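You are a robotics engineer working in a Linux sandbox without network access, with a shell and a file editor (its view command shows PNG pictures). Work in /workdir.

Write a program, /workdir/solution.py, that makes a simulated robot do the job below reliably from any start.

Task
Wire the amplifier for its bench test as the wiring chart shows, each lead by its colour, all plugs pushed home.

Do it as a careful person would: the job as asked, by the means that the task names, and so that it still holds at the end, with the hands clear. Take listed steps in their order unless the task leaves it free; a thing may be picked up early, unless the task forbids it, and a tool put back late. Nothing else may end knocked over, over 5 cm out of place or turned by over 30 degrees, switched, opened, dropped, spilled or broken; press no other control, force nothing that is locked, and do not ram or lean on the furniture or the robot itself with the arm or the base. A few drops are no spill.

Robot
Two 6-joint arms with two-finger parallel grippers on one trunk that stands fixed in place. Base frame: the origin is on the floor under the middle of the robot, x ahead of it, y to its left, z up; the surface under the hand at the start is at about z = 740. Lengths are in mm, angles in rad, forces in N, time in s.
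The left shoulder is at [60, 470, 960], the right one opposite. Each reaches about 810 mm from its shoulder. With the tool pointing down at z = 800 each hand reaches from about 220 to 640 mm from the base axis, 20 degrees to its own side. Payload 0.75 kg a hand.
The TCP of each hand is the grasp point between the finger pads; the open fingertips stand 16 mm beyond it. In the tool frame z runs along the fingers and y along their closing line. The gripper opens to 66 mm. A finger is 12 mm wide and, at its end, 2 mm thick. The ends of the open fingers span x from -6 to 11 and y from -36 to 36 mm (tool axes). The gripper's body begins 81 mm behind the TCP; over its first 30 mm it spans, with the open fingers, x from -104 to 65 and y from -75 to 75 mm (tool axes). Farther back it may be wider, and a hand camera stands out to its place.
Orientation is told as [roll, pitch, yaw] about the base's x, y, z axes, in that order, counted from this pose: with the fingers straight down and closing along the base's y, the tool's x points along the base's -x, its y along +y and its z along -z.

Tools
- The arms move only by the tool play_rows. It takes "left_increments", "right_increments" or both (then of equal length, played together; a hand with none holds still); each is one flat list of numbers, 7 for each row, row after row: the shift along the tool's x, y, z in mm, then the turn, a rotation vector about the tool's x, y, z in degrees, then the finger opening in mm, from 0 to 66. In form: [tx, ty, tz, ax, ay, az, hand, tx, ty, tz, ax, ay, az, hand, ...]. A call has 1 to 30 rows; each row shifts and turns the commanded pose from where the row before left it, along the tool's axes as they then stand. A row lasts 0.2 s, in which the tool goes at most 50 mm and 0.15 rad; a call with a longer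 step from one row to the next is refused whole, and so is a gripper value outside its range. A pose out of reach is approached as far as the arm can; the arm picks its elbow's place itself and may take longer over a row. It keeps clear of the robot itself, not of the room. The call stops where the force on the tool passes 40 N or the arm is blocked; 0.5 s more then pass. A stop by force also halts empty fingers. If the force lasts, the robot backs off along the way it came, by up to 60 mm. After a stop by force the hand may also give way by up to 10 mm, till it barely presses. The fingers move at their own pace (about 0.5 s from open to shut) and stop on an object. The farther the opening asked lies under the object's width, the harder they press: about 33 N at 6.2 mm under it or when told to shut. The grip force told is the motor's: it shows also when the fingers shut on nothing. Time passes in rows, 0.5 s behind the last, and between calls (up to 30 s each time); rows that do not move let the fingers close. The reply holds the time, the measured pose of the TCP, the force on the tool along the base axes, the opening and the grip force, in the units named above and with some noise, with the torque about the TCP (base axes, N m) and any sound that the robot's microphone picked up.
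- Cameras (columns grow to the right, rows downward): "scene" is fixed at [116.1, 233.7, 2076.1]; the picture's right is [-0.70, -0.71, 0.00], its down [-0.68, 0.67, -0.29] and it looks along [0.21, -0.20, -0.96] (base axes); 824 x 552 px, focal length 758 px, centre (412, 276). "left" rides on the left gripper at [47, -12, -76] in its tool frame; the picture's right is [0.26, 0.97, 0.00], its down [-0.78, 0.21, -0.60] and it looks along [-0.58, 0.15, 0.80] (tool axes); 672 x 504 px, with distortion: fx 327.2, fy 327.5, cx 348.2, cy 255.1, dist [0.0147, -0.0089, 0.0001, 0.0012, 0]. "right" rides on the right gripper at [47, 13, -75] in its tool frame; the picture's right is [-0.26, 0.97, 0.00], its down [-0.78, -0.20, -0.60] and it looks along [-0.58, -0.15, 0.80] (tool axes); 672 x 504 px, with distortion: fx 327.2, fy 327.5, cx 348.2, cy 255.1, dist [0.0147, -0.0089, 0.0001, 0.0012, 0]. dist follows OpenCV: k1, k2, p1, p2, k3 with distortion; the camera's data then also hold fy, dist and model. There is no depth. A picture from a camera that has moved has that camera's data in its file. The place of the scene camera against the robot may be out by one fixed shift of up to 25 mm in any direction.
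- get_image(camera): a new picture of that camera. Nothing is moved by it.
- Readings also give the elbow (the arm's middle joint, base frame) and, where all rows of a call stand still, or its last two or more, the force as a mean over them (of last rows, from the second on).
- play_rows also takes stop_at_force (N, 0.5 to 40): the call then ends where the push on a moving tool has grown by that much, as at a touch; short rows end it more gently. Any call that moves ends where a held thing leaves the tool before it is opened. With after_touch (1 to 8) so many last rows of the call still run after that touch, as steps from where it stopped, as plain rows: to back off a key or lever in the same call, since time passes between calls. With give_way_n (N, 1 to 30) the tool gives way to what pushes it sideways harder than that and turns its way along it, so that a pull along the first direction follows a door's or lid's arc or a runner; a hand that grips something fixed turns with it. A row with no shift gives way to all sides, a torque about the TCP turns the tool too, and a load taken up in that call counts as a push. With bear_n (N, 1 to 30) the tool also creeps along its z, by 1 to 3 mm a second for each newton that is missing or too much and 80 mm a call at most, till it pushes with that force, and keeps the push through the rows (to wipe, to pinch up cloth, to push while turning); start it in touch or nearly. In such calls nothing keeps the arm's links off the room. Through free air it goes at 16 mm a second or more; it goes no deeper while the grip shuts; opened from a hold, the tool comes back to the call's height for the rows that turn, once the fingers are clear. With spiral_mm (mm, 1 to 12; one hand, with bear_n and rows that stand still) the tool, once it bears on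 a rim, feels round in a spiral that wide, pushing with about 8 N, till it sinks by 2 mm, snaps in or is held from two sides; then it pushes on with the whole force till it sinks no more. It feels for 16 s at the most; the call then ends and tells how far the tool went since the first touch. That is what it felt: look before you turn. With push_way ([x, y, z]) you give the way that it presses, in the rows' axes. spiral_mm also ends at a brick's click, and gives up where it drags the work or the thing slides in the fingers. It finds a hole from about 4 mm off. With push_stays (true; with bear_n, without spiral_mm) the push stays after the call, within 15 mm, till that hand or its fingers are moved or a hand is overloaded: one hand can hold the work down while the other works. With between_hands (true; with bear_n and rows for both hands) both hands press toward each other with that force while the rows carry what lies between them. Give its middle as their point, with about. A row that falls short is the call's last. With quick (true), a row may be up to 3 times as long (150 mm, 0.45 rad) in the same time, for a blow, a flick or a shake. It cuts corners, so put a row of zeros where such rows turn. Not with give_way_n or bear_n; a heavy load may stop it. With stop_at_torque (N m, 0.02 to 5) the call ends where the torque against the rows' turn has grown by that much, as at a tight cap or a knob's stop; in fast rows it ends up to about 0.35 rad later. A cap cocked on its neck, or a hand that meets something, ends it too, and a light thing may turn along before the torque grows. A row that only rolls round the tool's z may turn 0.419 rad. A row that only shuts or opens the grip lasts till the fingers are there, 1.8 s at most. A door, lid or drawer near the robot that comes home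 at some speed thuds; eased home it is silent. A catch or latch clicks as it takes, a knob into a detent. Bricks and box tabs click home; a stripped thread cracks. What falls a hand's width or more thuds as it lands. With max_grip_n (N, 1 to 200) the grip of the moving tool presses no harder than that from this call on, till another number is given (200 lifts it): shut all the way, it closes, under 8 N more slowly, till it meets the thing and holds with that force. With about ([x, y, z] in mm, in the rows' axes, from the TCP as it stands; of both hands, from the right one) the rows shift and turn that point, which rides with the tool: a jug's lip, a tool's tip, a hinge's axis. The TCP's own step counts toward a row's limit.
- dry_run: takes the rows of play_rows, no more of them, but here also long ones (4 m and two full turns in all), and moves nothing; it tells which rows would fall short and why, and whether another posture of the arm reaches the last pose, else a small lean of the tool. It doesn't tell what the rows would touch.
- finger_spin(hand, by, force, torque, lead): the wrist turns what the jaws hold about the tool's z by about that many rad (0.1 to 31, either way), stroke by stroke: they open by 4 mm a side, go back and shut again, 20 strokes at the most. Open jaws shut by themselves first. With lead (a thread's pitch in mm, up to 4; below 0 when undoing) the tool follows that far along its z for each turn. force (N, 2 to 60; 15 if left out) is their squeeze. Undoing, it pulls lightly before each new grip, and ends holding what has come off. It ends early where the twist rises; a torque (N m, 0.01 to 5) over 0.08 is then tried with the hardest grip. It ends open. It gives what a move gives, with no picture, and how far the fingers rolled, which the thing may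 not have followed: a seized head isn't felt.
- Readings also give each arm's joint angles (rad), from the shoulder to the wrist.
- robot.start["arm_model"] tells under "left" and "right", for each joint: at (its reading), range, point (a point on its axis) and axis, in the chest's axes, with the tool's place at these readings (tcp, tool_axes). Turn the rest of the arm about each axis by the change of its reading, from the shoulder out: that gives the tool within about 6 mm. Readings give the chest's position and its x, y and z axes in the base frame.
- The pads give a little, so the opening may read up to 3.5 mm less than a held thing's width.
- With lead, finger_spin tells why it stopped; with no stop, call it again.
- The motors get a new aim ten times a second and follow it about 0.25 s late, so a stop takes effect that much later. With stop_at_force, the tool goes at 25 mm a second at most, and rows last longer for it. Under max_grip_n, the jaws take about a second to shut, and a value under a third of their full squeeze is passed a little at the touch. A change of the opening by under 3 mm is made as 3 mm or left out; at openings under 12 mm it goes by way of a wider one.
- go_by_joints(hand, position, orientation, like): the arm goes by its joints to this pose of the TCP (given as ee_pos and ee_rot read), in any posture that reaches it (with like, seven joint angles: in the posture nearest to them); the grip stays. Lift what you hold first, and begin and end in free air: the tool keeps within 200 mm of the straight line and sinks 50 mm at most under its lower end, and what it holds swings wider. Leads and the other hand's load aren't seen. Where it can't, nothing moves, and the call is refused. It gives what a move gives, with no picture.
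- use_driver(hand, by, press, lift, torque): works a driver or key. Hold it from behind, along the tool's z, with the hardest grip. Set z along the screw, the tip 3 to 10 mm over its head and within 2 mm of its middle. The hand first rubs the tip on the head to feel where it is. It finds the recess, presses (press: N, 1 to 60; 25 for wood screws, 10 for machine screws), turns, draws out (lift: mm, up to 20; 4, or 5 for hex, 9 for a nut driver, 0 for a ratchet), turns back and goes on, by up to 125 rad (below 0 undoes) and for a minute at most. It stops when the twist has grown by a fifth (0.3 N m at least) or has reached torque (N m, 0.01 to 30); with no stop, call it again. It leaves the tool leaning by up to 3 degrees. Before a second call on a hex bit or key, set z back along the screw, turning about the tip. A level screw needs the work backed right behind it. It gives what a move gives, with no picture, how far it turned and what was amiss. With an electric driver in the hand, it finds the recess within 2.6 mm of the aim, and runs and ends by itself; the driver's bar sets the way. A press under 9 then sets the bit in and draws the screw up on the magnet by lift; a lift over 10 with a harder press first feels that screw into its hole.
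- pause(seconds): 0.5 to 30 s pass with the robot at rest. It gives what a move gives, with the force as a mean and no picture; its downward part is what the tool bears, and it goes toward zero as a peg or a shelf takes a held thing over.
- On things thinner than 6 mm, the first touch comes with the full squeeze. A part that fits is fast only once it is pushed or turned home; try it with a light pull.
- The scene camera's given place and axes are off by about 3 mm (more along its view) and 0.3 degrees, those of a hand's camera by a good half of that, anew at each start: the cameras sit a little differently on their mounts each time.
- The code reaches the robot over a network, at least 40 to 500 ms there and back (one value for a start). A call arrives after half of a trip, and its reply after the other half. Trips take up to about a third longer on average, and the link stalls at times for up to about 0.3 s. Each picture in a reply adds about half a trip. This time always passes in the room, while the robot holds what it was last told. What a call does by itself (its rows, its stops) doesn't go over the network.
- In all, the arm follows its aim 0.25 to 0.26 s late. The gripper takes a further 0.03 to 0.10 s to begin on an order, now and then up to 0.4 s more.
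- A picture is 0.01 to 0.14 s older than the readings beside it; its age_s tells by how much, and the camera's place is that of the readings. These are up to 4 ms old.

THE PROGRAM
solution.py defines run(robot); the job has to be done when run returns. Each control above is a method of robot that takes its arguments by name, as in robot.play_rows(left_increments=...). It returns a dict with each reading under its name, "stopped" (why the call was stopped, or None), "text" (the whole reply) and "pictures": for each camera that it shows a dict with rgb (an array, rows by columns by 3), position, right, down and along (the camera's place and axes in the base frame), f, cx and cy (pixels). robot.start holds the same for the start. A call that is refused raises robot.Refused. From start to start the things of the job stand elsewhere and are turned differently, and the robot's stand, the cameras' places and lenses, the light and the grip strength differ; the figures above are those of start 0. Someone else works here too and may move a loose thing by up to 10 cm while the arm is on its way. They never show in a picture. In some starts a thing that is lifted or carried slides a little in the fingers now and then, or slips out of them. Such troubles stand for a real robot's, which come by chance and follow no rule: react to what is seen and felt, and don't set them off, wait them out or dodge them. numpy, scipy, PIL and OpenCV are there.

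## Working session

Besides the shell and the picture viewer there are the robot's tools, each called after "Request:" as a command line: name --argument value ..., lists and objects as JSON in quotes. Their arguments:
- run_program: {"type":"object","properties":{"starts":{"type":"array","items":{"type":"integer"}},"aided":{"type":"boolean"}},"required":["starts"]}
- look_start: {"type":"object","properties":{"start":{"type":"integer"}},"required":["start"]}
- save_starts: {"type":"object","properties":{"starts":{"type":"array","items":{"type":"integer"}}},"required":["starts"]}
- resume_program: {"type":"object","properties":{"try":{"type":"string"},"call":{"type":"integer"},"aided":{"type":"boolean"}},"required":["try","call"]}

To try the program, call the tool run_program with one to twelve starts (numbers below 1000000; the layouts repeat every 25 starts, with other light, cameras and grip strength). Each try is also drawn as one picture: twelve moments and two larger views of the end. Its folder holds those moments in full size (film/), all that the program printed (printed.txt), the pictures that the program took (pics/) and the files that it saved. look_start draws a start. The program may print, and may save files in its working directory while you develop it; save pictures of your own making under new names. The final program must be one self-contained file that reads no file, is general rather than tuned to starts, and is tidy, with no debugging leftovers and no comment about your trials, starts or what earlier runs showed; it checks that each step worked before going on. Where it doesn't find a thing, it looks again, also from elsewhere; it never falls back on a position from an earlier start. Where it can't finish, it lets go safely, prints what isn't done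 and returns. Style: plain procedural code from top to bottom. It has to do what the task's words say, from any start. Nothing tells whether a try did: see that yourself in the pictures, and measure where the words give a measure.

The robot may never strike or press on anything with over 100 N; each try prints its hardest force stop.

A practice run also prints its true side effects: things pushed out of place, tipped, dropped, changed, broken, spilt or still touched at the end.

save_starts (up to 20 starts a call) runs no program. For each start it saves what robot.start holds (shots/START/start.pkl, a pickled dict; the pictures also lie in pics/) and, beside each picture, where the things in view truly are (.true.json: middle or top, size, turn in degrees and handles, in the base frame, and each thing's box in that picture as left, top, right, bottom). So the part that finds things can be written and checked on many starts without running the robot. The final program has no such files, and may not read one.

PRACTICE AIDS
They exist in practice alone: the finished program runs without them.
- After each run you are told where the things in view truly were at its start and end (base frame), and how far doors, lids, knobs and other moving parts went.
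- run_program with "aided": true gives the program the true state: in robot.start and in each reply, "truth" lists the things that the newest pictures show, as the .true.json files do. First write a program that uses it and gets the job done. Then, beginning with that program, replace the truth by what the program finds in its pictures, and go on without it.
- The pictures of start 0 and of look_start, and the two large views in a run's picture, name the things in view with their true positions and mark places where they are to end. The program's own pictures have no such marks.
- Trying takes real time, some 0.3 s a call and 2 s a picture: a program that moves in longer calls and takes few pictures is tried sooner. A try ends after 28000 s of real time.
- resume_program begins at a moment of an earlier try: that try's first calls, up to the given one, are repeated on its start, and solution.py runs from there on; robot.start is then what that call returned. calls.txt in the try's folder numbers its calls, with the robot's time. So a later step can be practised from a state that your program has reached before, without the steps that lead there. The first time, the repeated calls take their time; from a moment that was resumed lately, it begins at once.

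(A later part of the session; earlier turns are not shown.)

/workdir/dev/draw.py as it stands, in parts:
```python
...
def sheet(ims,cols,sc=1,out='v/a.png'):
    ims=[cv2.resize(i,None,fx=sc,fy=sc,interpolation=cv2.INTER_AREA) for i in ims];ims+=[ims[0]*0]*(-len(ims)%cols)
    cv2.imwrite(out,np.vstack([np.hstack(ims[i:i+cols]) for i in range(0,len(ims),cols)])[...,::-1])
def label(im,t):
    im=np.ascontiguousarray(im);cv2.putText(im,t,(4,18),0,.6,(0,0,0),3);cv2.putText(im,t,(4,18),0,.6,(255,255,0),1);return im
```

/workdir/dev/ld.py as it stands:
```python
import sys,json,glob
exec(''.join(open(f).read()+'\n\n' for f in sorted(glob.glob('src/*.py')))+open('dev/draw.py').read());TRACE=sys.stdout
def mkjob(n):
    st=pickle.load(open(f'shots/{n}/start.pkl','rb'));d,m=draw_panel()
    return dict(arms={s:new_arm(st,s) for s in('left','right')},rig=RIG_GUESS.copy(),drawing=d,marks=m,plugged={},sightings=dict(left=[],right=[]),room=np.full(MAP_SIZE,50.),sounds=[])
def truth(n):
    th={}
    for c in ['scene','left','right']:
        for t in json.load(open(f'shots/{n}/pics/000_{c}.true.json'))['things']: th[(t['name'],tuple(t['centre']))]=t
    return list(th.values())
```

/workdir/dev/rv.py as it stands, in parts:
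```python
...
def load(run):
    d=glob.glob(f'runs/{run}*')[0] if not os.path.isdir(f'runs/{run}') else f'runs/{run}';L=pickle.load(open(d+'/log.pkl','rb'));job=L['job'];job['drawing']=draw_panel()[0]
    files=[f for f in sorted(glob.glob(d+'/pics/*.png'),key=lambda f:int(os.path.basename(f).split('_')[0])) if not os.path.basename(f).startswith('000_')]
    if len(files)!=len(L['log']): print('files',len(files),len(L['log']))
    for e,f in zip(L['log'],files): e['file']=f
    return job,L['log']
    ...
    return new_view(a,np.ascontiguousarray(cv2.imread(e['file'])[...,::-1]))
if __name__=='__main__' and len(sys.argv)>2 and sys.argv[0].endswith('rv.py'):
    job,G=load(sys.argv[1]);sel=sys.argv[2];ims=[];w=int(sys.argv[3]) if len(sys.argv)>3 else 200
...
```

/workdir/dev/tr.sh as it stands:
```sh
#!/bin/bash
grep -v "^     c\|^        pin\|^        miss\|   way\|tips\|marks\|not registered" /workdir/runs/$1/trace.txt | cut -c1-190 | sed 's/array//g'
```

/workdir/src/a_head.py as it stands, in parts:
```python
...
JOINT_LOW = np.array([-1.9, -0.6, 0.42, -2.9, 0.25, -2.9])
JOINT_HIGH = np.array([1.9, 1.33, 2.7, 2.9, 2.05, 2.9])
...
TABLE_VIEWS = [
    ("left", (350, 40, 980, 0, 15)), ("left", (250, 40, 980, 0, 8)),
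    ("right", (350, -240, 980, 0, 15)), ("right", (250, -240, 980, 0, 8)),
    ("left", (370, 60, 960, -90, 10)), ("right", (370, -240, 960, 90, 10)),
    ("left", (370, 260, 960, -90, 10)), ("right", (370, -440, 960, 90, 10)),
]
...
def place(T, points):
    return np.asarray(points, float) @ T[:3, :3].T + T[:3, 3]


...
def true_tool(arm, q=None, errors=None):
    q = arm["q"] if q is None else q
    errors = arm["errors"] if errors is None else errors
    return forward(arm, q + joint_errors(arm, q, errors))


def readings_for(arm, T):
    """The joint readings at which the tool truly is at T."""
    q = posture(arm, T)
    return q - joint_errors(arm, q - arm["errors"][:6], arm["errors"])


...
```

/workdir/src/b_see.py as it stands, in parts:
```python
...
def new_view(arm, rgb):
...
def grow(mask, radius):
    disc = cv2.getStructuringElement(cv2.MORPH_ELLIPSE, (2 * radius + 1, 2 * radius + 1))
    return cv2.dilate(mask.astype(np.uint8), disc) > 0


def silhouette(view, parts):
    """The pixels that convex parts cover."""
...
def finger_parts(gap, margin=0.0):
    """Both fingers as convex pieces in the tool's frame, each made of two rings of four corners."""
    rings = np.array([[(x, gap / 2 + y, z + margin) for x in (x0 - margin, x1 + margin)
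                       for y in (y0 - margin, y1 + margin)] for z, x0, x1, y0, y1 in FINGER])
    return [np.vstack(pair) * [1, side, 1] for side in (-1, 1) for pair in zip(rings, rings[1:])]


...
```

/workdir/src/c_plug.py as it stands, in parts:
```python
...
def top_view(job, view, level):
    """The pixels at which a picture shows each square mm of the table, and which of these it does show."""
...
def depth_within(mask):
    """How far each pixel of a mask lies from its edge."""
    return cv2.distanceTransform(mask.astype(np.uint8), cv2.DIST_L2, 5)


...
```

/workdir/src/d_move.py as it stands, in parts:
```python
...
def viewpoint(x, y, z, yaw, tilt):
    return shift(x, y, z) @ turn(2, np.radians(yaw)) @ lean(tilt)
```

```bash
cd /workdir; dev/tr.sh 014_start15 | grep -v "PIC\|   off\|   roll\|socket " | head -150; ls runs/014_start15
```

```text
   title 0.5466987 [  0. 270.  41.]
   title 0.8026526 [  0. 270.  41.]
   title 0.88557345 [ 0.  0. 54.]
   found red [([ 504.8, -136.3,  745.2,  -67.4])]
   found blue []
   found yellow [([308.2, -52. , 743.9, -97.7])]
   found green [([ 523. , -327.3,  746.2,   77.3]), ([ 486. , -320.2,  745.7,   78. ])]
   found black []
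   found red [([ 503.2, -137.7,  745.4,  -67.9])]
   found blue []
   found yellow []
   found green [([ 485.1, -321.1,  744.6,   78.2]), ([ 521.9, -327.8,  745.4,   78.4])]
   found black [([ 425.3, -139.1,  744.2,   56.3]), ([ 393.1, -118.4,  745. ,   56.8])]
   found red []
   found blue [([393.3,  48.8, 744.5, -94.5]), ([430.7,  45.4, 745.1, -94.3])]
   found yellow [([308.1, -53.5, 743.8, -97.6]), ([270.3, -48.3, 743.8, -97.4])]
   found green []
   found black []
   found red [([ 504.6, -137.9,  744.9,  -68.5])]
   found blue [([431.6,  44.4, 745.2, -94.6]), ([393.7,  48. , 745. , -95. ])]
   found yellow []
   found green []
   found black [([ 426.5, -139.7,  744.5,   56.9])]
== order ['trigger OUT', 'TRIG', 'battery OUT', 'DC', 'tester B', 'CH3', 'tester A', 'CH1', 'tester REF', 'REF']
   found green [([ 522. , -328.5,  745.5,   78.7]), ([ 484.9, -321.8,  745.1,   78.4])]
== direct green trigger OUT 1.78 ('right', {'tilt': 20, 'along': 16, 'roll': -10, 'flip': 0, 'height': 1.0, 'opening': 22.64}, 'crowd 0.00')
   hover [1.9 2.5 1.8 5.9 1.4 0.1]
   crowding 0.00 more 0.00
   near [ 0.1  0.2  0.2  2.4 -0.2  0. ] agree 1.00 [ 482.5 -319.3  747.1] [-1.4  1.1]
   held [ 1.5 -0.1 -0.4 -2.  -1.4  0.8] agree 0.77 first 0.77
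   held [-0.1 -0.   0.  -0.  -0.   0.1] agree 0.67 first 0.67
   HOME trigger OUT
   found green [([ 520.2, -328.2,  745.4,   61.8])]
== direct green TRIG inf False
== relay 4.95 ('right', {'tilt': 0, 'along': 8, 'roll': -32, 'flip': 0, 'height': 1.0, 'opening': 22.64}, ([ 420. , -300. ,  745.4,   61.8]), 'crowd 0.00')
   hover [ 0.6  1.8  1.   8.9  1.4 -0.7]
   crowding 2.99 more 2.99
== direct green TRIG inf False
== relay 8.43 ('right', {'tilt': 0, 'along': 8, 'roll': -32, 'flip': 0, 'height': 1.0, 'opening': 22.64}, ([ 420. , -300. ,  746.6,   61.1]), 'crowd 2.99')
   hover [ 0.4 -0.3 -0.3  0.3 -0.4  0.4]
   crowding 4.28 more 1.29
== direct green TRIG inf False
== relay 9.44 ('right', {'tilt': 0, 'along': 8, 'roll': -32, 'flip': 0, 'height': 1.0, 'opening': 22.64}, ([ 420. , -300. ,  746.1,   61.4]), 'crowd 4.28')
   hover [-0.3  0.1  0.2  0.7 -0.3  0.4]
   crowding 4.63 more 0.35
   near [ 0.   0.9  0.4 -1.4  0.8 -0.6] agree 0.99 [ 518.2 -326.3  746.9] [-1.5  1.9]
!! setback the fingers didn't close on the green plug alone
   found green [([ 527.9, -330.7,  745.7,   57.3])]
== direct green TRIG inf False
== relay inf False
!! setback the green plug can't be reached
   found green [([ 526.1, -331.7,  745.4,   57.6])]
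== direct green TRIG inf False
== relay inf False
!! setback the green plug can't be reached
   found green [([ 527.2, -331.1,  745. ,   57.8])]
== direct green TRIG inf False
== relay inf False
!! setback the green plug can't be reached
   found green [([ 526.9, -331.1,  745.4,   58.1])]
== direct green TRIG inf False
== relay inf False
!! setback the green plug can't be reached
   found green [([ 527.2, -331.5,  745.5,   57.6])]
== direct green TRIG inf False
== relay inf False
!! setback the green plug can't be reached
   found green [([ 527.6, -331.4,  745. ,   57.7])]
== direct green TRIG inf False
== relay inf False
!! setback the green plug can't be reached
   found black [([ 426.2, -139.5,  744.3,   56.2]), ([ 394.2, -118.7,  744.9,   56.4])]
== direct black battery OUT 1.11 ('right', {'tilt': 15, 'along': 20, 'roll': 0, 'flip': 0, 'height': 1.0, 'opening': 23.54}, 'crowd 0.00')
   hover [-0.2  1.7  1.2  3.   0.   0.4]
   crowding 0.00 more 0.00
   near [ 0.1 -0.2 -0.1 -1.6  0.3 -0.1] agree 1.00 [ 425.  -138.8  745.4] [-1.1 -2.7]
   held [ 0.4 -0.1  0.8  4.  -0.1  0.1] agree 0.71 first 0.71
   held [ 0.  -0.1  0.   0.  -0.  -0. ] agree 0.59 first 0.59
   HOME battery OUT
   found black [([ 394.5, -118.8,  745.9,   68.5])]
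== direct black DC 1.00 ('right', {'tilt': 20, 'along': 16, 'roll': 0, 'flip': 0, 'height': 1.0, 'opening': 23.54}, 'crowd 0.00')
   hover [-1.1  0.9 -0.8  8.   1.5 -0.3]
   crowding 0.00 more 0.00
   near [ 1.  -0.1  0.1 -1.  -0.3  0.2] agree 1.00 [ 393.7 -118.6  745.4] [-0.1 -1.6]
   held [ 0.3 -0.2  1.5  6.5 -0.6  0.1] agree 0.74 first 0.74
   held [-0.1 -0.  -0.  -0.  -0.  -0. ] agree 0.70 first 0.70
   HOME DC
   found blue [([432.1,  44.2, 744.8, -93.8]), ([394.4,  47.7, 744.3, -94.5])]
== direct blue tester B 0.80 ('left', {'tilt': 20, 'along': 16, 'roll': 0, 'flip': 0, 'height': 1.0, 'opening': 23.7}, 'crowd 0.00')
   hover [ 0.  -1.1  1.5 -6.1  0.4 -0.6]
   crowding 0.00 more 0.00
   near [-0.4 -0.   0.1 -0.2  1.2  0.2] agree 0.96 [393.3  48.2 746.2] [-2.   0.6]
   held [ 1.6  0.1 -0.4  2.  -1.   0. ] agree 0.92 first 0.92
   held [-0.2  0.   0.  -0.  -0.  -0.1] agree 0.76 first 0.76
   HOME tester B
   found blue [([432. ,  44.3, 744.7, -93.7])]
== direct blue CH3 inf False
== relay 3.68 ('left', {'tilt': 20, 'along': 16, 'roll': 0, 'flip': 0, 'height': 1.0, 'opening': 23.7}, ([360. , -60. , 744.7, -63.7]), 'crowd 0.31')
   hover [-0.1 -0.9  1.2 -6.6  0.7 -1. ]
   crowding 2.58 more 2.26
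== direct blue CH3 inf False
== relay 4.67 ('left', {'tilt': 20, 'along': 16, 'roll': 12, 'flip': 0, 'height': 1.0, 'opening': 20.7}, ([360. , -60. , 745.9, -64.7]), 'crowd 1.09')
   hover [-0.1 -0.4 -0.1  0.3  0.5  0.3]
   crowding 2.24 more 1.16
== direct blue CH3 inf False
== relay 5.30 ('left', {'tilt': 20, 'along': 8, 'roll': 12, 'flip': 0, 'height': 1.0, 'opening': 20.7}, ([360. , -60. , 745.9, -64.3]), 'crowd 1.31')
   hover [-0.1  0.4  0.2  0.   0.4  0.2]
   crowding 1.65 more 0.34
   near [-0.4 -0.2  0.1 -1.4 -0.1 -0.2] agree 0.98 [431.   45.  746.4] [-2.1  0.1]
   found blue [([361.9, -55.4, 744.9, -95.8])]
== direct blue CH3 2.56 ('right', {'tilt': 15, 'along': 20, 'roll': 0, 'flip': 0, 'height': 1.0, 'opening': 23.7}, 'crowd 0.00')
   hover [-0.2 -1.6  2.3 -1.3 -0.4 -0.2]
   crowding 0.00 more 0.00
   near [-0.8  0.2  0.6 -0.4  0.6 -0.1] agree 0.99 [360.7 -54.3 747.8] [-0.9 -1.3]
!! setback something is in the fingers' way at the blue plug
   found blue [([362. , -54.8, 745. , -95.8])]
== direct blue CH3 4.88 ('right', {'tilt': 20, 'along': 12, 'roll': 0, 'flip': 0, 'height': 1.0, 'opening': 23.7}, 'crowd 0.00')
== relay 3.57 ('right', {'tilt': -10, 'along': 8, 'roll': 0, 'flip': 0, 'height': 1.0, 'opening': 23.7}, ([ 360. , -150. ,  745. ,  -65.8]), 'crowd 0.00')
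   hover [ 0.8 -1.9  1.   1.3 -0.5 -0. ]
   crowding 0.00 more 0.00
   near [-0.7  0.1  0.2  0.5  0.4 -0.1] agree 0.99 [360.2 -54.7 746.2] [-0.8  1.2]
   found blue [([ 364.6, -144.5,  745.2, -101.4])]
== direct blue CH3 1.64 ('right', {'tilt': 20, 'along': 16, 'roll': 0, 'flip': 0, 'height': 1.0, 'opening': 23.7}, 'crowd 0.00')
   hover [ 1.1 -1.5  2.4 -7.4 -0.4  0. ]
   crowding 0.00 more 0.00
   near [-0.5 -0.   0.1  0.2  1.  -0.2] agree 0.99 [ 362.8 -144.8  747.8] [-1.  -1.5]
   held [ 0.2 -0.3  0.   0.2 -1.3 -0.7] agree 0.80 first 0.80
   held [-0.1  0.   0.   0.  -0.   0. ] agree 0.82 first 0.82
   HOME CH3
   found red [([ 502.8, -135.4,  746.2,  -69. ])]
   found red [([ 505.9, -138.8,  745.1,  -68.5])]
   found red [([ 503.5, -137. ,  744.9,  -69.2])]
== direct red tester A inf False
== relay 3.47 ('right', {'tilt': 10, 'along': 16, 'roll': 12, 'flip': 0, 'height': 1.0, 'opening': 20.7}, ([390. , -60. , 744.9, -69.2]), 'crowd 0.00')
   hover [ 1.8 -0.5  1.  -7.2  1.7  0.7]
   crowding 0.00 more 0.00
   near [-0.4 -0.4  0.1 -0.4  1.2  0. ] agree 1.00 [ 502.7 -138.7  746.7] [-1.9 -0.5]
   found red [([387.2, -64.2, 745.4, -83.7])]
   found red [([386.4, -65. , 745.3, -83.4])]
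   found red []
== direct red tester A 1.17 ('left', {'tilt': 25, 'along': 16, 'roll': 0, 'flip': 0, 'height': 1.0, 'opening': 23.7}, 'crowd 0.00')
   hover [ 0.1  1.7 -0.  -2.2  1.1 -0.1]
   crowding 0.00 more 0.00
   near [-0.4 -0.1  0.3  0.8 -0.2  0.2] agree 0.98 [387.8 -64.5 746.1] [-0.3  7. ]
   held [ 1.4  0.2  0.  -2.1  0.3  0.2] agree 0.92 first 0.92
   held [-0.2  0.   0.  -0.  -0.  -0.2] agree 0.79 first 0.79
   HOME tester A
   found red []
   found red []
   found red []
calls.txt
film
film.png
log.pkl
pics
printed.txt
solution.py
trace.txt
```

```bash
cd /workdir; cat > dev/t21.py <<'E'
exec(open('dev/ld.py').read())
import os
for n in range(25):
    if not os.path.exists(f'shots/{n}'): continue
    th=truth(n)
    amp=[t for t in th if 'mplifier' in t['name']]
    P=[t for t in th if 'plug' in t['name']]
    if n==0: print([t['name'] for t in th]); print(P[0]); print(amp)
E
python3 dev/t21.py
```

```text
['red lead', 'red plug', 'red plug', 'blue lead', 'blue plug', 'blue plug', 'yellow lead', 'yellow plug', 'yellow plug', 'green lead', 'green plug', 'green plug', 'black lead', 'black plug', 'black plug']
{'name': 'red plug', 'centre': [504.0, -6.0, 746.0], 'size': [13.0, 13.0, 56.0], 'yaw': 135.0, 'tilt': 90, 'foot_top_z': [740.0, 753.0]}
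[]
```

```bash
cd /workdir; cat > dev/t21.py <<'E'
exec(open('dev/ld.py').read())
import os
for n in range(25):
    th=truth(n)
    P=sorted([t for t in th if 'plug' in t['name']],key=lambda t:-t['centre'][0])
    print(n,[(t['name'][:3],int(t['centre'][0]),int(t['centre'][1]),int(t['yaw'])) for t in P[:4]])
E
python3 dev/t21.py; ls shots | tr '\n' ' '; ls shots/15/pics runs/014_start15/film; cat shots/15/pics/000_scene.true.json | head -c 1500
```

```text
0 [('gre', 525, -213, -4), ('red', 504, -6, 135), ('gre', 488, -206, 163), ('red', 473, 17, 134)]
1 [('red', 519, -109, -8), ('gre', 494, -216, 9), ('red', 483, -97, 153), ('blu', 465, -5, 82)]
2 [('red', 477, 37, 8), ('red', 439, 38, 169), ('gre', 432, -153, 30), ('blu', 408, -65, 152)]
3 [('red', 527, 85, 37), ('red', 493, 68, -163), ('gre', 491, -165, 19), ('blu', 468, -37, 45)]
4 [('red', 519, -140, -4), ('gre', 500, -269, 27), ('red', 482, -131, 157), ('gre', 465, -283, -166)]
5 [('red', 517, 38, 12), ('blu', 517, -49, 180), ('gre', 505, -181, 37), ('red', 479, 36, 11)]
6 [('gre', 514, -300, 14), ('red', 508, 12, 28), ('blu', 500, -179, 134), ('gre', 477, -306, -179)]
7 [('gre', 524, -313, -10), ('gre', 488, -302, 157), ('red', 483, -186, -24), ('red', 451, -165, 137)]
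8 [('red', 546, -33, 13), ('gre', 527, -253, -6), ('red', 508, -35, 174), ('gre', 490, -245, 161)]
9 [('red', 427, -19, -2), ('gre', 406, -153, -8), ('red', 389, -11, 158), ('gre', 369, -144, 160)]
10 [('red', 534, 18, 140), ('gre', 520, -156, 10), ('red', 503, 39, 137), ('gre', 482, -158, 177)]
11 [('red', 526, 52, 6), ('red', 488, 55, 166), ('gre', 462, -185, 41), ('bla', 438, -109, 15)]
12 [('gre', 531, -162, 23), ('red', 511, -11, -15), ('gre', 495, -173, -170), ('red', 477, 5, 145)]
13 [('gre', 508, -140, 32), ('red', 482, 34, 2), ('gre', 474, -156, -161), ('red', 444, 39, 162)]
14 [('red', 494, 15, 143), ('red', 460, 31, 145), ('blu', 437, -56, 146), ('gre', 424, -208, 3)]
15 [('red', 539, -121, 31), ('gre', 524, -313, -4), ('red', 504, -135, -168), ('gre', 487, -305, 163)]
16 [('gre', 494, -260, 10), ('blu', 491, -165, 152), ('red', 486, -51, -4), ('gre', 457, -262, 177)]
17 [('red', 538, -119, 4), ('red', 500, -116, 165), ('gre', 479, -220, -29), ('gre', 448, -198, 138)]
18 [('gre', 506, -208, -29), ('gre', 474, -187, -27), ('red', 470, -69, -156), ('red', 439, -91, -156)]
19 [('red', 523, 65, 34), ('gre', 509, -166, 39), ('red', 488, 50, 30), ('gre', 477, -187, -153)]
20 [('red', 452, 31, 11), ('red', 416, 31, 167), ('gre', 416, -103, -21), ('gre', 383, -84, 145)]
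21 [('red', 525, 41, -3), ('red', 488, 50, 156), ('bla', 484, -220, 12), ('bla', 446, -222, 172)]
22 [('blu', 475, -221, 171), ('red', 473, -56, 18), ('gre', 471, -319, 24), ('blu', 437, -226, 17)]
23 [('gre', 497, -254, 150), ('red', 480, -36, 5), ('gre', 460, -244, 155), ('red', 442, -32, 165)]
24 [('red', 506, 36, -175), ('gre', 479, -101, 12), ('red', 462, 29, -167), ('gre', 441, -105, 180)]
0 1 10 11 12 13 14 15 16 17 18 19 2 20 21 22 23 24 3 4 5 6 7 8 9 runs/014_start15/film:
00_0s.png
01_37s.png
02_84s.png
03_121s.png
04_194s.png
05_272s.png
06_423s.png
07_585s.png
08_724s.png
09_847s.png
10_1046s.png
11_1179s.png

shots/15/pics:
000_left.json
000_left.png
000_left.true.json
000_right.json
000_right.png
000_right.true.json
000_scene.json
000_scene.png
000_scene.true.json
{"time_s": 0.0, "things": [{"name": "red lead", "centre": [480.0, 2.0, 743.0], "corners": [[494.0, -111.0, 746.0], [529.0, -96.0, 746.0], [465.0, 98.0, 742.0], [440.0, 91.0, 742.0]], "top_z": 747.0, "box": [296, 311, 357, 444]}, {"name": "red plug", "centre": [539.0, -121.0, 746.0], "size": [13.0, 13.0, 56.0], "yaw": 31.0, "tilt": 90, "foot_top_z": [740.0, 753.0], "box": [327, 283, 338, 313]}, {"name": "red plug", "centre": [504.0, -135.0, 746.0], "size": [13.0, 13.0, 56.0], "yaw": -168.0, "tilt": 90, "foot_top_z": [740.0, 753.0], "box": [352, 284, 363, 313]}, {"name": "blue lead", "centre": [420.0, 185.0, 743.0], "corners": [[430.0, 73.0, 746.0], [445.0, 281.0, 742.0], [416.0, 284.0, 742.0], [392.0, 76.0, 746.0]], "top_z": 747.0, "box": [241, 430, 357, 552]}, {"name": "blue plug", "centre": [428.0, 47.0, 746.0], "size": [13.0, 13.0, 56.0], "yaw": 166.0, "tilt": 90, "foot_top_z": [740.0, 753.0], "box": [330, 398, 355, 432]}, {"name": "blue plug", "centre": [390.0, 50.0, 746.0], "size": [13.0, 13.0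, 56.0], "yaw": 5.0, "tilt": 90, "foot_top_z": [740.0, 753.0], "box": [354, 411, 379, 446]}, {"name": "yellow lead", "centre": [304.0, 85.0, 743.0], "corners": [[309.0, -27.0, 746.0], [329.0, 181.0, 742.0], [300.0, 183.0, 742.0], [272.0, -22.0, 746.0]], "top_z": 747.0, "box": [360, 404, 462, 552]}, {"name": "yellow plug", "centre": [306.0, -53.0, 746.0], "size": [13.0, 13.0, 56.0], "yaw": 3.0, "tilt": 90, "foot_top_z": [740.0, 753.0], "box": [445, 383, 458, 406]}, {"name": "yellow pl
```

```bash
cd /workdir; python3 dev/rv.py 014_start15 22,23,24,25,26,80 0; grep -n "PIC 2[2-6] \|PIC 80 " runs/014_start15/trace.txt
```

```text
253:   PIC 22 hover green
261:   PIC 23 hover green
269:   PIC 24 hover green
277:   PIC 25 near green
294:   PIC 26 scan
1097:   PIC 80 near red
```

View /workdir/v/a.png

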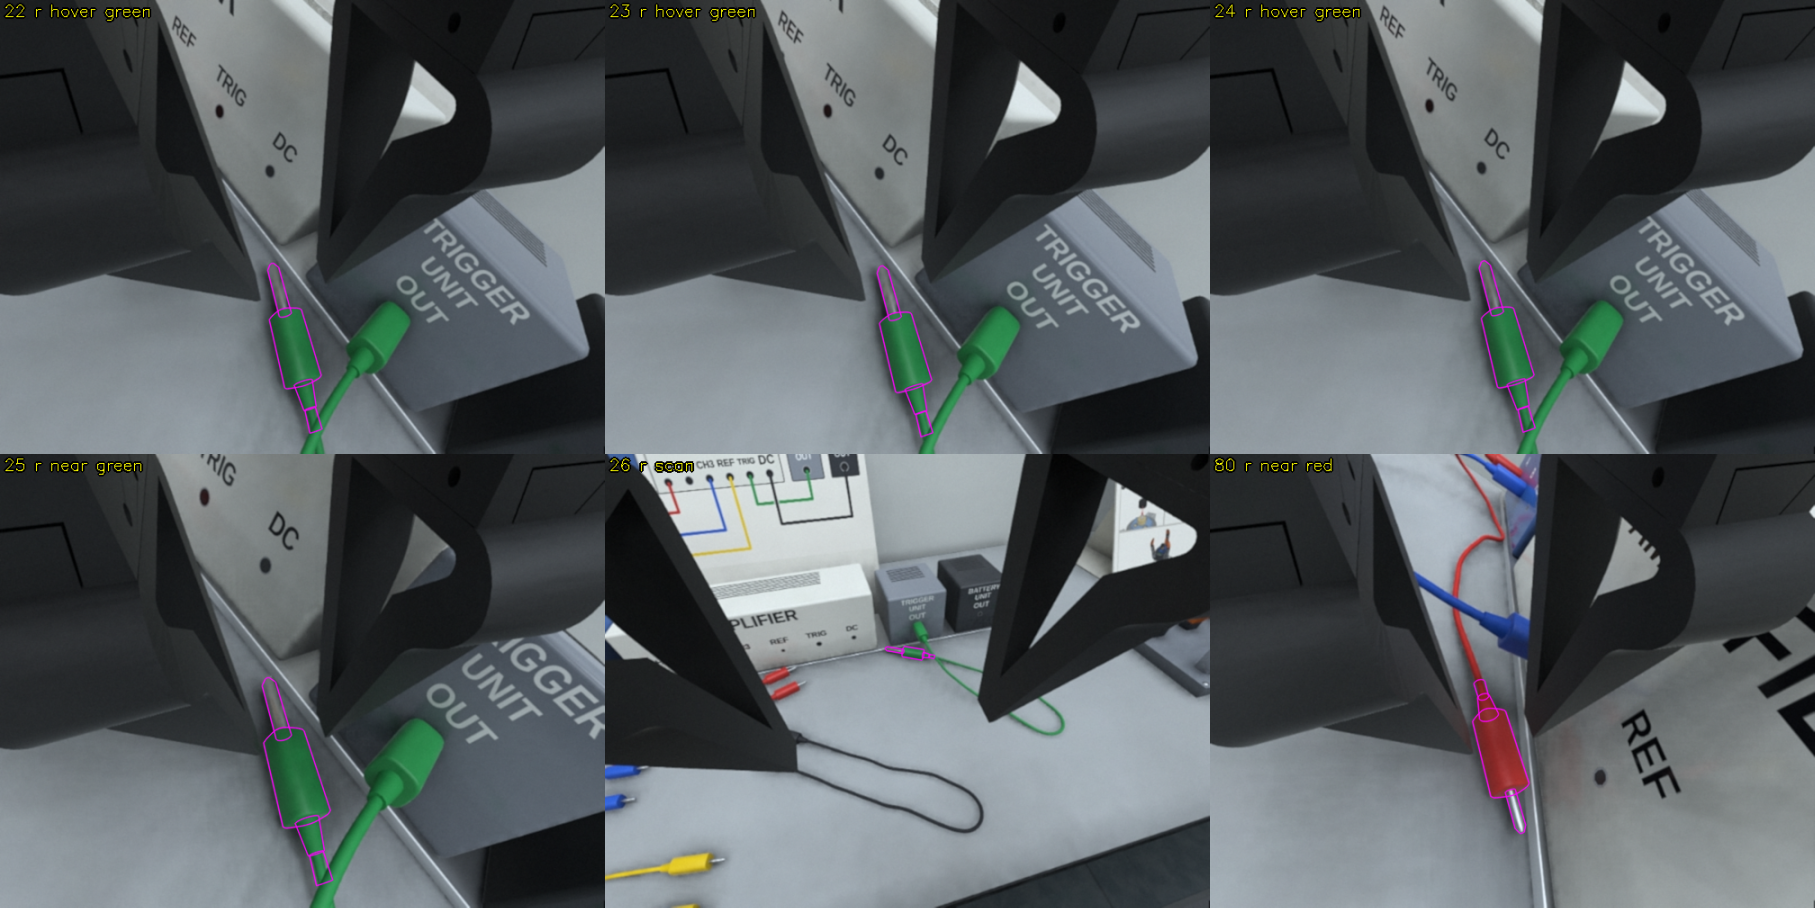

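```bash
cd /workdir; sed -n 275,295p runs/014_start15/trace.txt | grep -v miss | cut -c1-200; echo; sed -n 1075,1115p runs/014_start15/trace.txt | grep -v miss| cut -c1-200; echo; grep -n "setback" runs/014_start8/trace.txt runs/014_start7/trace.txt; grep -h "== relay" runs/014_start*/trace.txt | grep -v "'roll': 0" | cut -c1-200
```

```text
   off [-0.6 -0.3  0.9]
   PIC 25 near green
   near [ 0.   0.9  0.4 -1.4  0.8 -0.6] agree 0.99 [ 518.2 -326.3  746.9] [-1.5  1.9]
     c62 r t=121 [ 511.4 -309.1  768.7] q [ 56  84 159 -93  63  29] lag [ -4  -6 -15   7  10 -12] F [-7.8, -4.3, 2.7] gap 22.4  
     c63 r t=122 [ 515.9 -309.8  765.1] q [ 55  85 157 -92  63  27] lag [ -3  -8  -4 -14  -6  11] F [-8.2, -4.2, 3.6] gap 22.4  
     c64 r t=123 [ 518.6 -309.8  762.1] q [ 55  86 157 -95  62  29] lag [-5 -7 -6  3  1 -5] F [-2.1, -1.2, 3.7] gap 22.4  
   off [-2.7 -1.7 -0.3]
     c65 r t=124 [ 519.8 -309.   766.1] q [ 55  86 157 -95  62  29] lag [-6  1 -6  4 -1 -2] F [-5.4, -1.0, 7.9] gap 0.0  
!! setback the fingers didn't close on the green plug alone
     c66 r t=126 [ 519.1 -309.6  762.5] q [ 55  86 157 -95  62  29] lag [-4 -7 -4  1  1 -5] F [-3.2, -1.6, 3.2] gap 22.1  
     c67 r t=127 [ 491.1 -294.2  807.2] q [ 61  73 163 -85  71  23] lag [  0 -41   4  -7  -4   2] F [7.9, 4.2, -6.1] gap 22.1  
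   way 0 straight 10
     c68 r t=130 [ 248.5 -239.8  980.4] q [ 98  -2 188 -14 119 107] lag [ -4 -31  -3   2   9  -4] F [6.1, 7.2, -0.9] gap 65.9  
   PIC 26 scan
   tips [array([244.7, 205.6]), array([456.3, 151.2])] [array([244.7, 205.1]), array([457.5, 151.2])]

   marks 6 good 6 median 0.36 rig [ 556.  -116.5  778.1   -0.8] [-1.  -0.9  1.   0.7  0.1 -4.  -0.4  0.2 -0.2  0.2] [-2.3  1.3 -0.9]
   found red []
   way 0 straight 3
     c290 r t=519 [ 250.5 -238.5  979.9] q [ 98   0 187 -14 119 107] lag [ -6 -35   7   7   4  -7] F [5.4, 7.9, -0.1] gap 65.9  
   PIC 78 scan
   tips [array([244.7, 205.7]), array([457.7, 151.1])] [array([245.2, 205.2]), array([456.7, 151.6])]
   marks 10 good 10 median 0.14 rig [ 556.  -116.5  778.1   -0.8] [-1.  -0.9  1.   0.7  0.1 -4.  -0.4  0.2 -0.2  0.2] [-2.3  1.3 -0.9]
   found red [array([ 539.5, -123.9,  746.9,  -74.7])]
== direct red CH1 inf False
== relay 6.22 ('right', {'tilt': 0, 'along': 16, 'roll': -32, 'flip': 1, 'height': 1.0, 'opening': 20.7}, array([390. , -30. , 746.9, -74.7]), 'crowd 0.00')
   way 0 straight 15
     c291 r t=526 [ 501.3 -134.5  808. ] q [ 76  84 140 -60  47 -55] lag [ -8  -5  -7   3 -16  -7] F [-8.0, -7.3, 3.1] gap 20.6  
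   PIC 79 hover red
   hover [ -2.1  -0.7  -0.6 -33.7  -1.3  -0.1]
   crowding 0.00 more 0.00
     c292 r t=527 [ 512.5 -126.7  786.1] q [ 76  92 132 -63  48 -52] lag [ 2 -9 -5 -7 -3  9] F [-7.9, -8.7, 3.0] gap 20.6  
     c293 r t=528 [ 520.2 -123.8  775.1] q [ 75  97 129 -64  47 -51] lag [ -5  -8  -6  -6 -10   9] F [-8.0, -6.4, 3.8] gap 20.6  
   off [1.5 0.1 0.7]
   PIC 80 near red
   near [ 0.2 -0.9  0.6  1.3 -0.2 -0.2] agree 1.00 [ 538.1 -122.3  746.3] [ 1.6 -0.4]
     c294 r t=530 [ 523.5 -124.4  767.9] q [ 75  99 127 -65  47 -50] lag [-3 -9 -8 -1 -1  3] F [-7.9, -7.7, 3.4] gap 20.6  
     c295 r t=531 [ 527.7 -121.6  763.7] q [ 75 101 124 -65  47 -50] lag [ -4 -13   0  -6 -13   6] F [-8.7, -7.0, 4.8] gap 20.6  
     c296 r t=532 [ 528.5 -121.4  760.8] q [ 75 102 124 -65  47 -50] lag [ -6 -11  -3  -2 -13   0] F [-8.4, -6.9, 4.2] gap 20.6  
   off [ 0.7 -0.   0.3]
     c297 r t=533 [ 532.1 -118.3  766.9] q [ 75 101 123 -66  46 -49] lag [-7 -6  4  9 -9 -9] F [-4.5, -4.1, 7.4] gap 0.0  
!! setback the fingers didn't close on the red plug alone
     c298 r t=535 [ 533.2 -117.9  768.8] q [ 75 101 123 -66  45 -49] lag [-4 -2  3  5 -1 -6] F [-2.6, 0.4, 7.6] gap 21.8  
     c299 r t=536 [ 502.2 -125.8  804.5] q [ 78  86 137 -65  49 -48] lag [  0 -53   8   3   0   0] F [9.3, 6.2, -6.2] gap 22.1  
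   way 0 straight 10
     c300 r t=539 [ 366.3 -438.6  960.5] q [   1    9  184   17  120 -157] lag [-13 -22 -22   4  10 -12] F [-0.8, 0.7, -5.8] gap 65.9  
   PIC 81 scan
   tips [array([244.7, 205.5]), array([457.5, 151.4])] [array([245.2, 205.2]), array([456.7, 151.7])]

runs/014_start8/trace.txt:308:!! setback the fingers didn't close on the red plug alone
runs/014_start7/trace.txt:804:!! setback the green plug can't be reached
== relay 2.92 ('right', {'tilt': 0, 'along': 16, 'roll': -22, 'flip': 0, 'height': 1.0, 'opening': 22.64}, array([ 420. , -150. ,  747.7,   81.1]), 'crowd 0.00')
== relay 3.52 ('left', {'tilt': -10, 'along': 16, 'roll': 22, 'flip': 0, 'height': 1.0, 'opening': 20.7}, array([450. , 120. , 746.2, -93.2]), 'crowd 0.00')
== relay 6.60 ('left', {'tilt': 0, 'along': 16, 'roll': 32, 'flip': 0, 'height': 1.0, 'opening': 20.7}, array([ 420. ,    0. ,  746.2, -110.9]), 'crowd 0.00')
== relay 5.01 ('left', {'tilt': 10, 'along': 16, 'roll': 22, 'flip': 0, 'height': 1.0, 'opening': 20.7}, array([360. ,  60. , 745.9, -93.9]), 'crowd 0.05')
== relay 1.74 ('right', {'tilt': -10, 'along': 16, 'roll': -12, 'flip': 0, 'height': 1.0, 'opening': 22.64}, array([ 420. , -150. ,  745.5,  116.7]), 'crowd 0.00')
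== relay 2.63 ('right', {'tilt': 0, 'along': 16, 'roll': -22, 'flip': 0, 'height': 1.0, 'opening': 22.64}, array([ 420. , -150. ,  746.1,   87.6]), 'crowd 0.00')
== relay 3.40 ('left', {'tilt': 10, 'along': 16, 'roll': 12, 'flip': 0, 'height': 1.0, 'opening': 20.7}, array([450. ,  90. , 743.7, -96.2]), 'crowd 0.00')
== relay 3.33 ('left', {'tilt': 0, 'along': 16, 'roll': 22, 'flip': 0, 'height': 1.0, 'opening': 20.7}, array([ 390. ,   60. ,  744.2, -115.8]), 'crowd 0.00')
== relay 8.21 ('left', {'tilt': 10, 'along': 16, 'roll': 12, 'flip': 0, 'height': 1.0, 'opening': 20.7}, array([ 390. ,   60. ,  744.5, -111. ]), 'crowd 5.42')
== relay 4.95 ('right', {'tilt': 0, 'along': 8, 'roll': -32, 'flip': 0, 'height': 1.0, 'opening': 22.64}, array([ 420. , -300. ,  745.4,   61.8]), 'crowd 0.00')
== relay 8.43 ('right', {'tilt': 0, 'along': 8, 'roll': -32, 'flip': 0, 'height': 1.0, 'opening': 22.64}, array([ 420. , -300. ,  746.6,   61.1]), 'crowd 2.99')
== relay 9.44 ('right', {'tilt': 0, 'along': 8, 'roll': -32, 'flip': 0, 'height': 1.0, 'opening': 22.64}, array([ 420. , -300. ,  746.1,   61.4]), 'crowd 4.28')
== relay inf False
== relay inf False
== relay inf False
== relay inf False
== relay inf False
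== relay inf False
== relay 4.67 ('left', {'tilt': 20, 'along': 16, 'roll': 12, 'flip': 0, 'height': 1.0, 'opening': 20.7}, array([360. , -60. , 745.9, -64.7]), 'crowd 1.09')
== relay 5.30 ('left', {'tilt': 20, 'along': 8, 'roll': 12, 'flip': 0, 'height': 1.0, 'opening': 20.7}, array([360. , -60. , 745.9, -64.3]), 'crowd 1.31')
== relay 3.47 ('right', {'tilt': 10, 'along': 16, 'roll': 12, 'flip': 0, 'height': 1.0, 'opening': 20.7}, array([390. , -60. , 744.9, -69.2]), 'crowd 0.00')
== relay 6.22 ('right', {'tilt': 0, 'along': 16, 'roll': -32, 'flip': 1, 'height': 1.0, 'opening': 20.7}, array([390. , -30. , 746.9, -74.7]), 'crowd 0.00')
== relay inf False
== relay inf False
== relay inf False
== relay inf False
== relay inf False
== relay inf False
== relay 3.29 ('right', {'tilt': 20, 'along': 16, 'roll': -12, 'flip': 1, 'height': 1.0, 'opening': 20.7}, array([ 420. ,    0. ,  745.9, -105.4]), 'crowd 0.00')
== relay 2.75 ('right', {'tilt': 0, 'along': 16, 'roll': 12, 'flip': 0, 'height': 1.0, 'opening': 20.7}, array([ 420. , -150. ,  746.4,  -57.9]), 'crowd 0.00')
== relay 3.06 ('right', {'tilt': -10, 'along': 8, 'roll': -12, 'flip': 0, 'height': 1.0, 'opening': 20.54}, array([ 390. , -180. ,  747.3,   91.5]), 'crowd 0.74')
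== relay 3.14 ('right', {'tilt': 10, 'along': 16, 'roll': -12, 'flip': 1, 'height': 1.0, 'opening': 20.7}, array([ 330. ,  -60. ,  745.2, -103.1]), 'crowd 0.00')
== relay 4.59 ('right', {'tilt': 0, 'along': 16, 'roll': 12, 'flip': 0, 'height': 1.0, 'opening': 20.7}, array([ 420. , -150. ,  744.7,  -58.7]), 'crowd 0.00')
== relay 3.72 ('right', {'tilt': 10, 'along': 8, 'roll': 22, 'flip': 0, 'height': 1.0, 'opening': 20.54}, array([ 390. , -360. ,  746.4,   68.9]), 'crowd 0.73')
== relay 3.21 ('right', {'tilt': 40, 'along': 25, 'roll': 12, 'flip': 0, 'height': 1.0, 'opening': 20.54}, array([ 360. , -210. ,  746.9,   98.7]), 'crowd 0.00')
== relay 4.44 ('right', {'tilt': 40, 'along': 25, 'roll': 22, 'flip': 0, 'height': 1.0, 'opening': 20.54}, array([ 360. , -210. ,  746.7,   98.8]), 'crowd 0.86')
== relay 1.84 ('right', {'tilt': -10, 'along': 16, 'roll': -12, 'flip': 0, 'height': 1.0, 'opening': 22.64}, array([ 420. , -210. ,  747.8,  120.6]), 'crowd 0.00')
== relay 2.67 ('right', {'tilt': -10, 'along': 16, 'roll': -22, 'flip': 0, 'height': 1.0, 'opening': 22.64}, array([ 420. , -180. ,  747.3,   89.3]), 'crowd 0.00')
== relay 3.91 ('left', {'tilt': 20, 'along': 25, 'roll': 12, 'flip': 0, 'height': 1.0, 'opening': 20.7}, array([420. ,  30. , 746.3, -87.7]), 'crowd 0.12')
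== relay 5.76 ('left', {'tilt': 20, 'along': 25, 'roll': 12, 'flip': 0, 'height': 1.0, 'opening': 20.7}, array([420. ,  60. , 746.9, -87.3]), 'crowd 2.21')
== relay 4.47 ('left', {'tilt': 10, 'along': 25, 'roll': 12, 'flip': 0, 'height': 1.0, 'opening': 20.7}, array([420. ,  90. , 745.6, -92.1]), 'crowd 1.35')
== relay 6.53 ('left', {'tilt': 10, 'along': 25, 'roll': 12, 'flip': 0, 'height': 1.0, 'opening': 20.7}, array([420. ,  90. , 746.9, -91.8]), 'crowd 3.45')
== relay 7.18 ('left', {'tilt': -10, 'along': 8, 'roll': 32, 'flip': 0, 'height': 1.0, 'opening': 20.7}, array([420. ,  90. , 747.4, -91.6]), 'crowd 2.58')
== relay 4.05 ('right', {'tilt': 0, 'along': 16, 'roll': 22, 'flip': 0, 'height': 1.0, 'opening': 20.7}, array([420. , -90. , 746.4, -42.5]), 'crowd 0.00')
== relay 6.34 ('left', {'tilt': 20, 'along': 16, 'roll': 12, 'flip': 0, 'height': 4.5, 'opening': 20.7}, array([300. , -30. , 746.1, -41.1]), 'crowd 1.38')
== relay 8.62 ('left', {'tilt': 20, 'along': 25, 'roll': 12, 'flip': 0, 'height': 1.0, 'opening': 20.7}, array([300. , -30. , 746.8, -41.2]), 'crowd 4.34')
== relay 3.47 ('right', {'tilt': 10, 'along': 16, 'roll': -12, 'flip': 1, 'height': 1.0, 'opening': 20.7}, array([330. , -60. , 745.3, -96.5]), 'crowd 0.00')
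== relay 3.90 ('right', {'tilt': 10, 'along': 16, 'roll': -12, 'flip': 1, 'height': 1.0, 'opening': 20.7}, array([ 450. , -180. ,  746.3,  -83.2]), 'crowd 0.00')
== relay 3.51 ('right', {'tilt': -10, 'along': 16, 'roll': 12, 'flip': 0, 'height': 1.0, 'opening': 20.7}, array([390. , -60. , 746.4, -68.2]), 'crowd 0.00')
== relay inf False
== relay 7.11 ('right', {'tilt': 10, 'along': 8, 'roll': -32, 'flip': 0, 'height': 4.5, 'opening': 22.64}, array([ 420. , -270. ,  747.1,   51.9]), 'crowd 0.00')
== relay 9.53 ('right', {'tilt': 10, 'along': 8, 'roll': -32, 'flip': 0, 'height': 1.0, 'opening': 22.64}, array([ 420. , -270. ,  748.1,   51.3]), 'crowd 3.17')
== relay 4.88 ('right', {'tilt': 0, 'along': 8, 'roll': 22, 'flip': 0, 'height': 1.0, 'opening': 20.7}, array([420. ,  -0. , 744.1, -56.8]), 'crowd 0.63')
== relay 7.23 ('left', {'tilt': 30, 'along': 16, 'roll': 32, 'flip': 0, 'height': 1.0, 'opening': 20.7}, array([420. ,  30. , 743.9, -44.2]), 'crowd 0.00')
== relay 8.78 ('left', {'tilt': 20, 'along': 25, 'roll': 32, 'flip': 0, 'height': 1.0, 'opening': 20.7}, array([420. ,   0. , 743.5, -77.2]), 'crowd 0.00')
== relay 3.41 ('right', {'tilt': -10, 'along': 25, 'roll': -12, 'flip': 0, 'height': 1.0, 'opening': 20.54}, array([ 300. , -210. ,  747.6,   84.3]), 'crowd 0.61')
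```

```bash
cd /workdir; dev/tr.sh 014_start8 | grep -v "PIC\|   roll\|socket " | sed -n 18,90p
```

```text
   found green []
   found black [([ 312.9, -150. ,  744.8,   91.2])]
   found red [([504.2, -31.2, 743.6, -86.4]), ([541.2, -29.6, 745. , -86.8])]
   found blue [([ 426.5, -144.9,  744.2,  -66.3])]
   found yellow []
   found green [([ 519.9, -262. ,  745.6,   76.6])]
   found black []
== order ['tester A', 'CH1', 'tester B', 'CH3', 'trigger OUT', 'TRIG', 'battery OUT', 'DC', 'tester REF', 'REF']
   found red [([504.9, -31.7, 744.1, -86.8]), ([542.5, -29.4, 744.7, -86.4])]
== direct red tester A inf False
== relay 4.88 ('right', {'tilt': 0, 'along': 8, 'roll': 22, 'flip': 0, 'height': 1.0, 'opening': 20.7}, ([420. ,  -0. , 744.1, -56.8]), 'crowd 0.63')
   hover [-0.1 -2.  -1.1  3.8  1.7  0.9]
   crowding 0.17 more -0.47
   off [ 2.3 -0.1 -3. ]
   near [-0.4 -0.5  0.9 -1.2 -0.8 -0.4] agree 1.00 [502.3 -31.5 744.3] [-0.9 -1.4]
   off [-1.3 -0.8 -0.6]
   off [ 0.2  0.6 -1.2]
   found red [([417. ,  -7.3, 743.1, -75.2]), ([537.8, -29.4, 744.8, -74.8])]
== direct red tester A 0.97 ('left', {'tilt': 20, 'along': 16, 'roll': 0, 'flip': 0, 'height': 1.0, 'opening': 23.7}, 'crowd 0.00')
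   hover [ 0.  -1.3  2.7 -4.   0.3 -0.5]
   crowding 0.00 more 0.00
   off [-0.   3.3  1.2]
   near [-0.5 -0.   0.6 -0.2  0.3  0.1] agree 0.99 [415.5  -7.3 746.4] [-1.2  0.9]
   off [-2.3  0.4 -2.6]
   off [-1.4 -0.4 -1.8]
   held [ 1.1  0.1 -0.4 -3.4 -1.3  0. ] agree 0.91 first 0.91
   held [-0.1 -0.  -0.  -0.   0.  -0.2] agree 0.89 first 0.89
   HOME tester A
   found red [([539.1, -29.2, 743.9, -74.2])]
== direct red CH1 inf False
== relay 7.23 ('left', {'tilt': 30, 'along': 16, 'roll': 32, 'flip': 0, 'height': 1.0, 'opening': 20.7}, ([420. ,  30. , 743.9, -44.2]), 'crowd 0.00')
   hover [-0.4 -1.7  1.4 -8.1 -1.5 -0.8]
   crowding 0.00 more 0.00
   off [-1.6 -0.6 -0.2]
   near [-0.5 -0.4  0.1  0.4  0.2  0.2] agree 0.97 [536.8 -28.8 744.8] [-0.2 -0.5]
   off [-0.1 -0.8 -0.9]
!! setback the fingers didn't close on the red plug alone
   found red [([541.1, -24.4, 743.5, -77.2])]
== direct red CH1 inf False
== relay 8.78 ('left', {'tilt': 20, 'along': 25, 'roll': 32, 'flip': 0, 'height': 1.0, 'opening': 20.7}, ([420. ,   0. , 743.5, -77.2]), 'crowd 0.00')
   hover [ 1.8 -2.7  1.7 -8.8 -0.2 -1.2]
   crowding 0.00 more 0.00
   off [-0.8  2.3  0.1]
   near [-0.3 -0.6  0.1 -0.2 -0.1 -0.2] agree 0.99 [538.3 -26.6 744.7] [0.1 0.8]
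   off [-0.1 -0.2  0.3]
   crossed
   off [-2.6  1.1 -1.4]
   found red [([ 420.5,    7.1,  743.5, -111.8])]
== direct red CH1 1.60 ('left', {'tilt': 30, 'along': 20, 'roll': 0, 'flip': 0, 'height': 1.0, 'opening': 23.7}, 'crowd 0.00')
   hover [ 2.  -2.1  1.6 -6.7 -2.  -0.9]
   crowding 0.00 more 0.00
   off [-1.8  1.2 -0.1]
   near [-1.  -0.1  1.4  1.3  0.7  0.1] agree 0.96 [418.2   7.  745.8] [0.  0.4]
   off [ 0.  -0.7 -1. ]
   held [ 0.2  0.2  0.2 -3.2 -0.6  0.1] agree 0.73 first 0.73
   held [-0.1 -0.  -0.1  0.  -0.  -0.2] agree 0.77 first 0.77
   HOME CH1
   found blue [([ 425.7, -144.8,  743.9,  -67. ]), ([ 389.9, -157.7,  745.3,  -67.5])]
== direct blue tester B inf False
== relay 2.12 ('right', {'tilt': 0, 'along': 16, 'roll': 0, 'flip': 0, 'height': 1.0, 'opening': 23.7}, ([330. , -90. , 745.3, -67.5]), 'crowd 0.00')
   hover [ 2.   1.  -0.8 10.2  0.2  0.8]
   crowding 0.00 more 0.00
   off [-0.  -1.6  0.6]
   near [-0.4  0.2  0.4  0.3  0.7  0. ] agree 1.00 [ 391.2 -158.8  745. ] [-1.8  1.4]
   off [ 0.9  0.6 -1.7]
   off [-0.3 -0.2 -1.7]
   found blue [([328.6, -95.2, 743.5, -69.4]), ([ 425.2, -142.3,  744.7,  -67.3])]
== direct blue tester B 1.20 ('left', {'tilt': 25, 'along': 16, 'roll': 0, 'flip': 0, 'height': 1.0, 'opening': 23.7}, 'crowd 0.00')
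   hover [-2.3  1.1  3.1  6.3 -1.   1.2]
   crowding 0.00 more 0.00
   off [-0.5 -0.5  0.3]
   near [-0.7 -0.2  0.6  0.9  0.4  0.1] agree 0.97 [328.3 -92.3 747.1] [-1.3  1.3]
   off [-1.2  0.2  0.1]
```

```bash
cd /workdir; cat > dev/t22.py <<'E'
exec(open('dev/rv.py').read().split("if __name__")[0])
job,G=load('014_start15');job['plugged']=set()
def cov(side,spot):
    a=dict(job['arms'][side]);a['gap']=66;a['q']=readings_for(a,viewpoint(*spot))
    v=new_view(a,np.full((504,672,3),150,np.uint8))
    v['blind']=grow(silhouette(v,[place(true_tool(a),p) for p in finger_parts(66,2.)]),2)
    return depth_within(top_view(job,v,746)[1]), np.minimum(a['q']-JOINT_LOW,JOINT_HIGH-a['q']).min()
V=TABLE_VIEWS+[("left",(380,-90,980,0,15)),("right",(380,-120,980,0,15)),("right",(400,-110,960,0,10)),("right",(400,-360,960,0,10))]
ims=[];C=[]
for s,p in V:
    c,m=cov(s,p);C.append(c)
    im=np.repeat((np.clip(c,0,30)*8).astype(np.uint8)[::-1,::-1,None],3,2);ims.append(label(im,f'{s} {p} {m:.2f}'))
for sel in ([0,1,2,3],[0,1,2,3,9],[0,1,2,3,10]):
    c=np.max([C[i] for i in sel],0);im=np.repeat((np.clip(c,0,30)*8).astype(np.uint8)[::-1,::-1,None],3,2);ims.append(label(im,str(sel)))
sheet(ims,3,.62)
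E
python3 dev/t22.py
```

```text
(no output)
```

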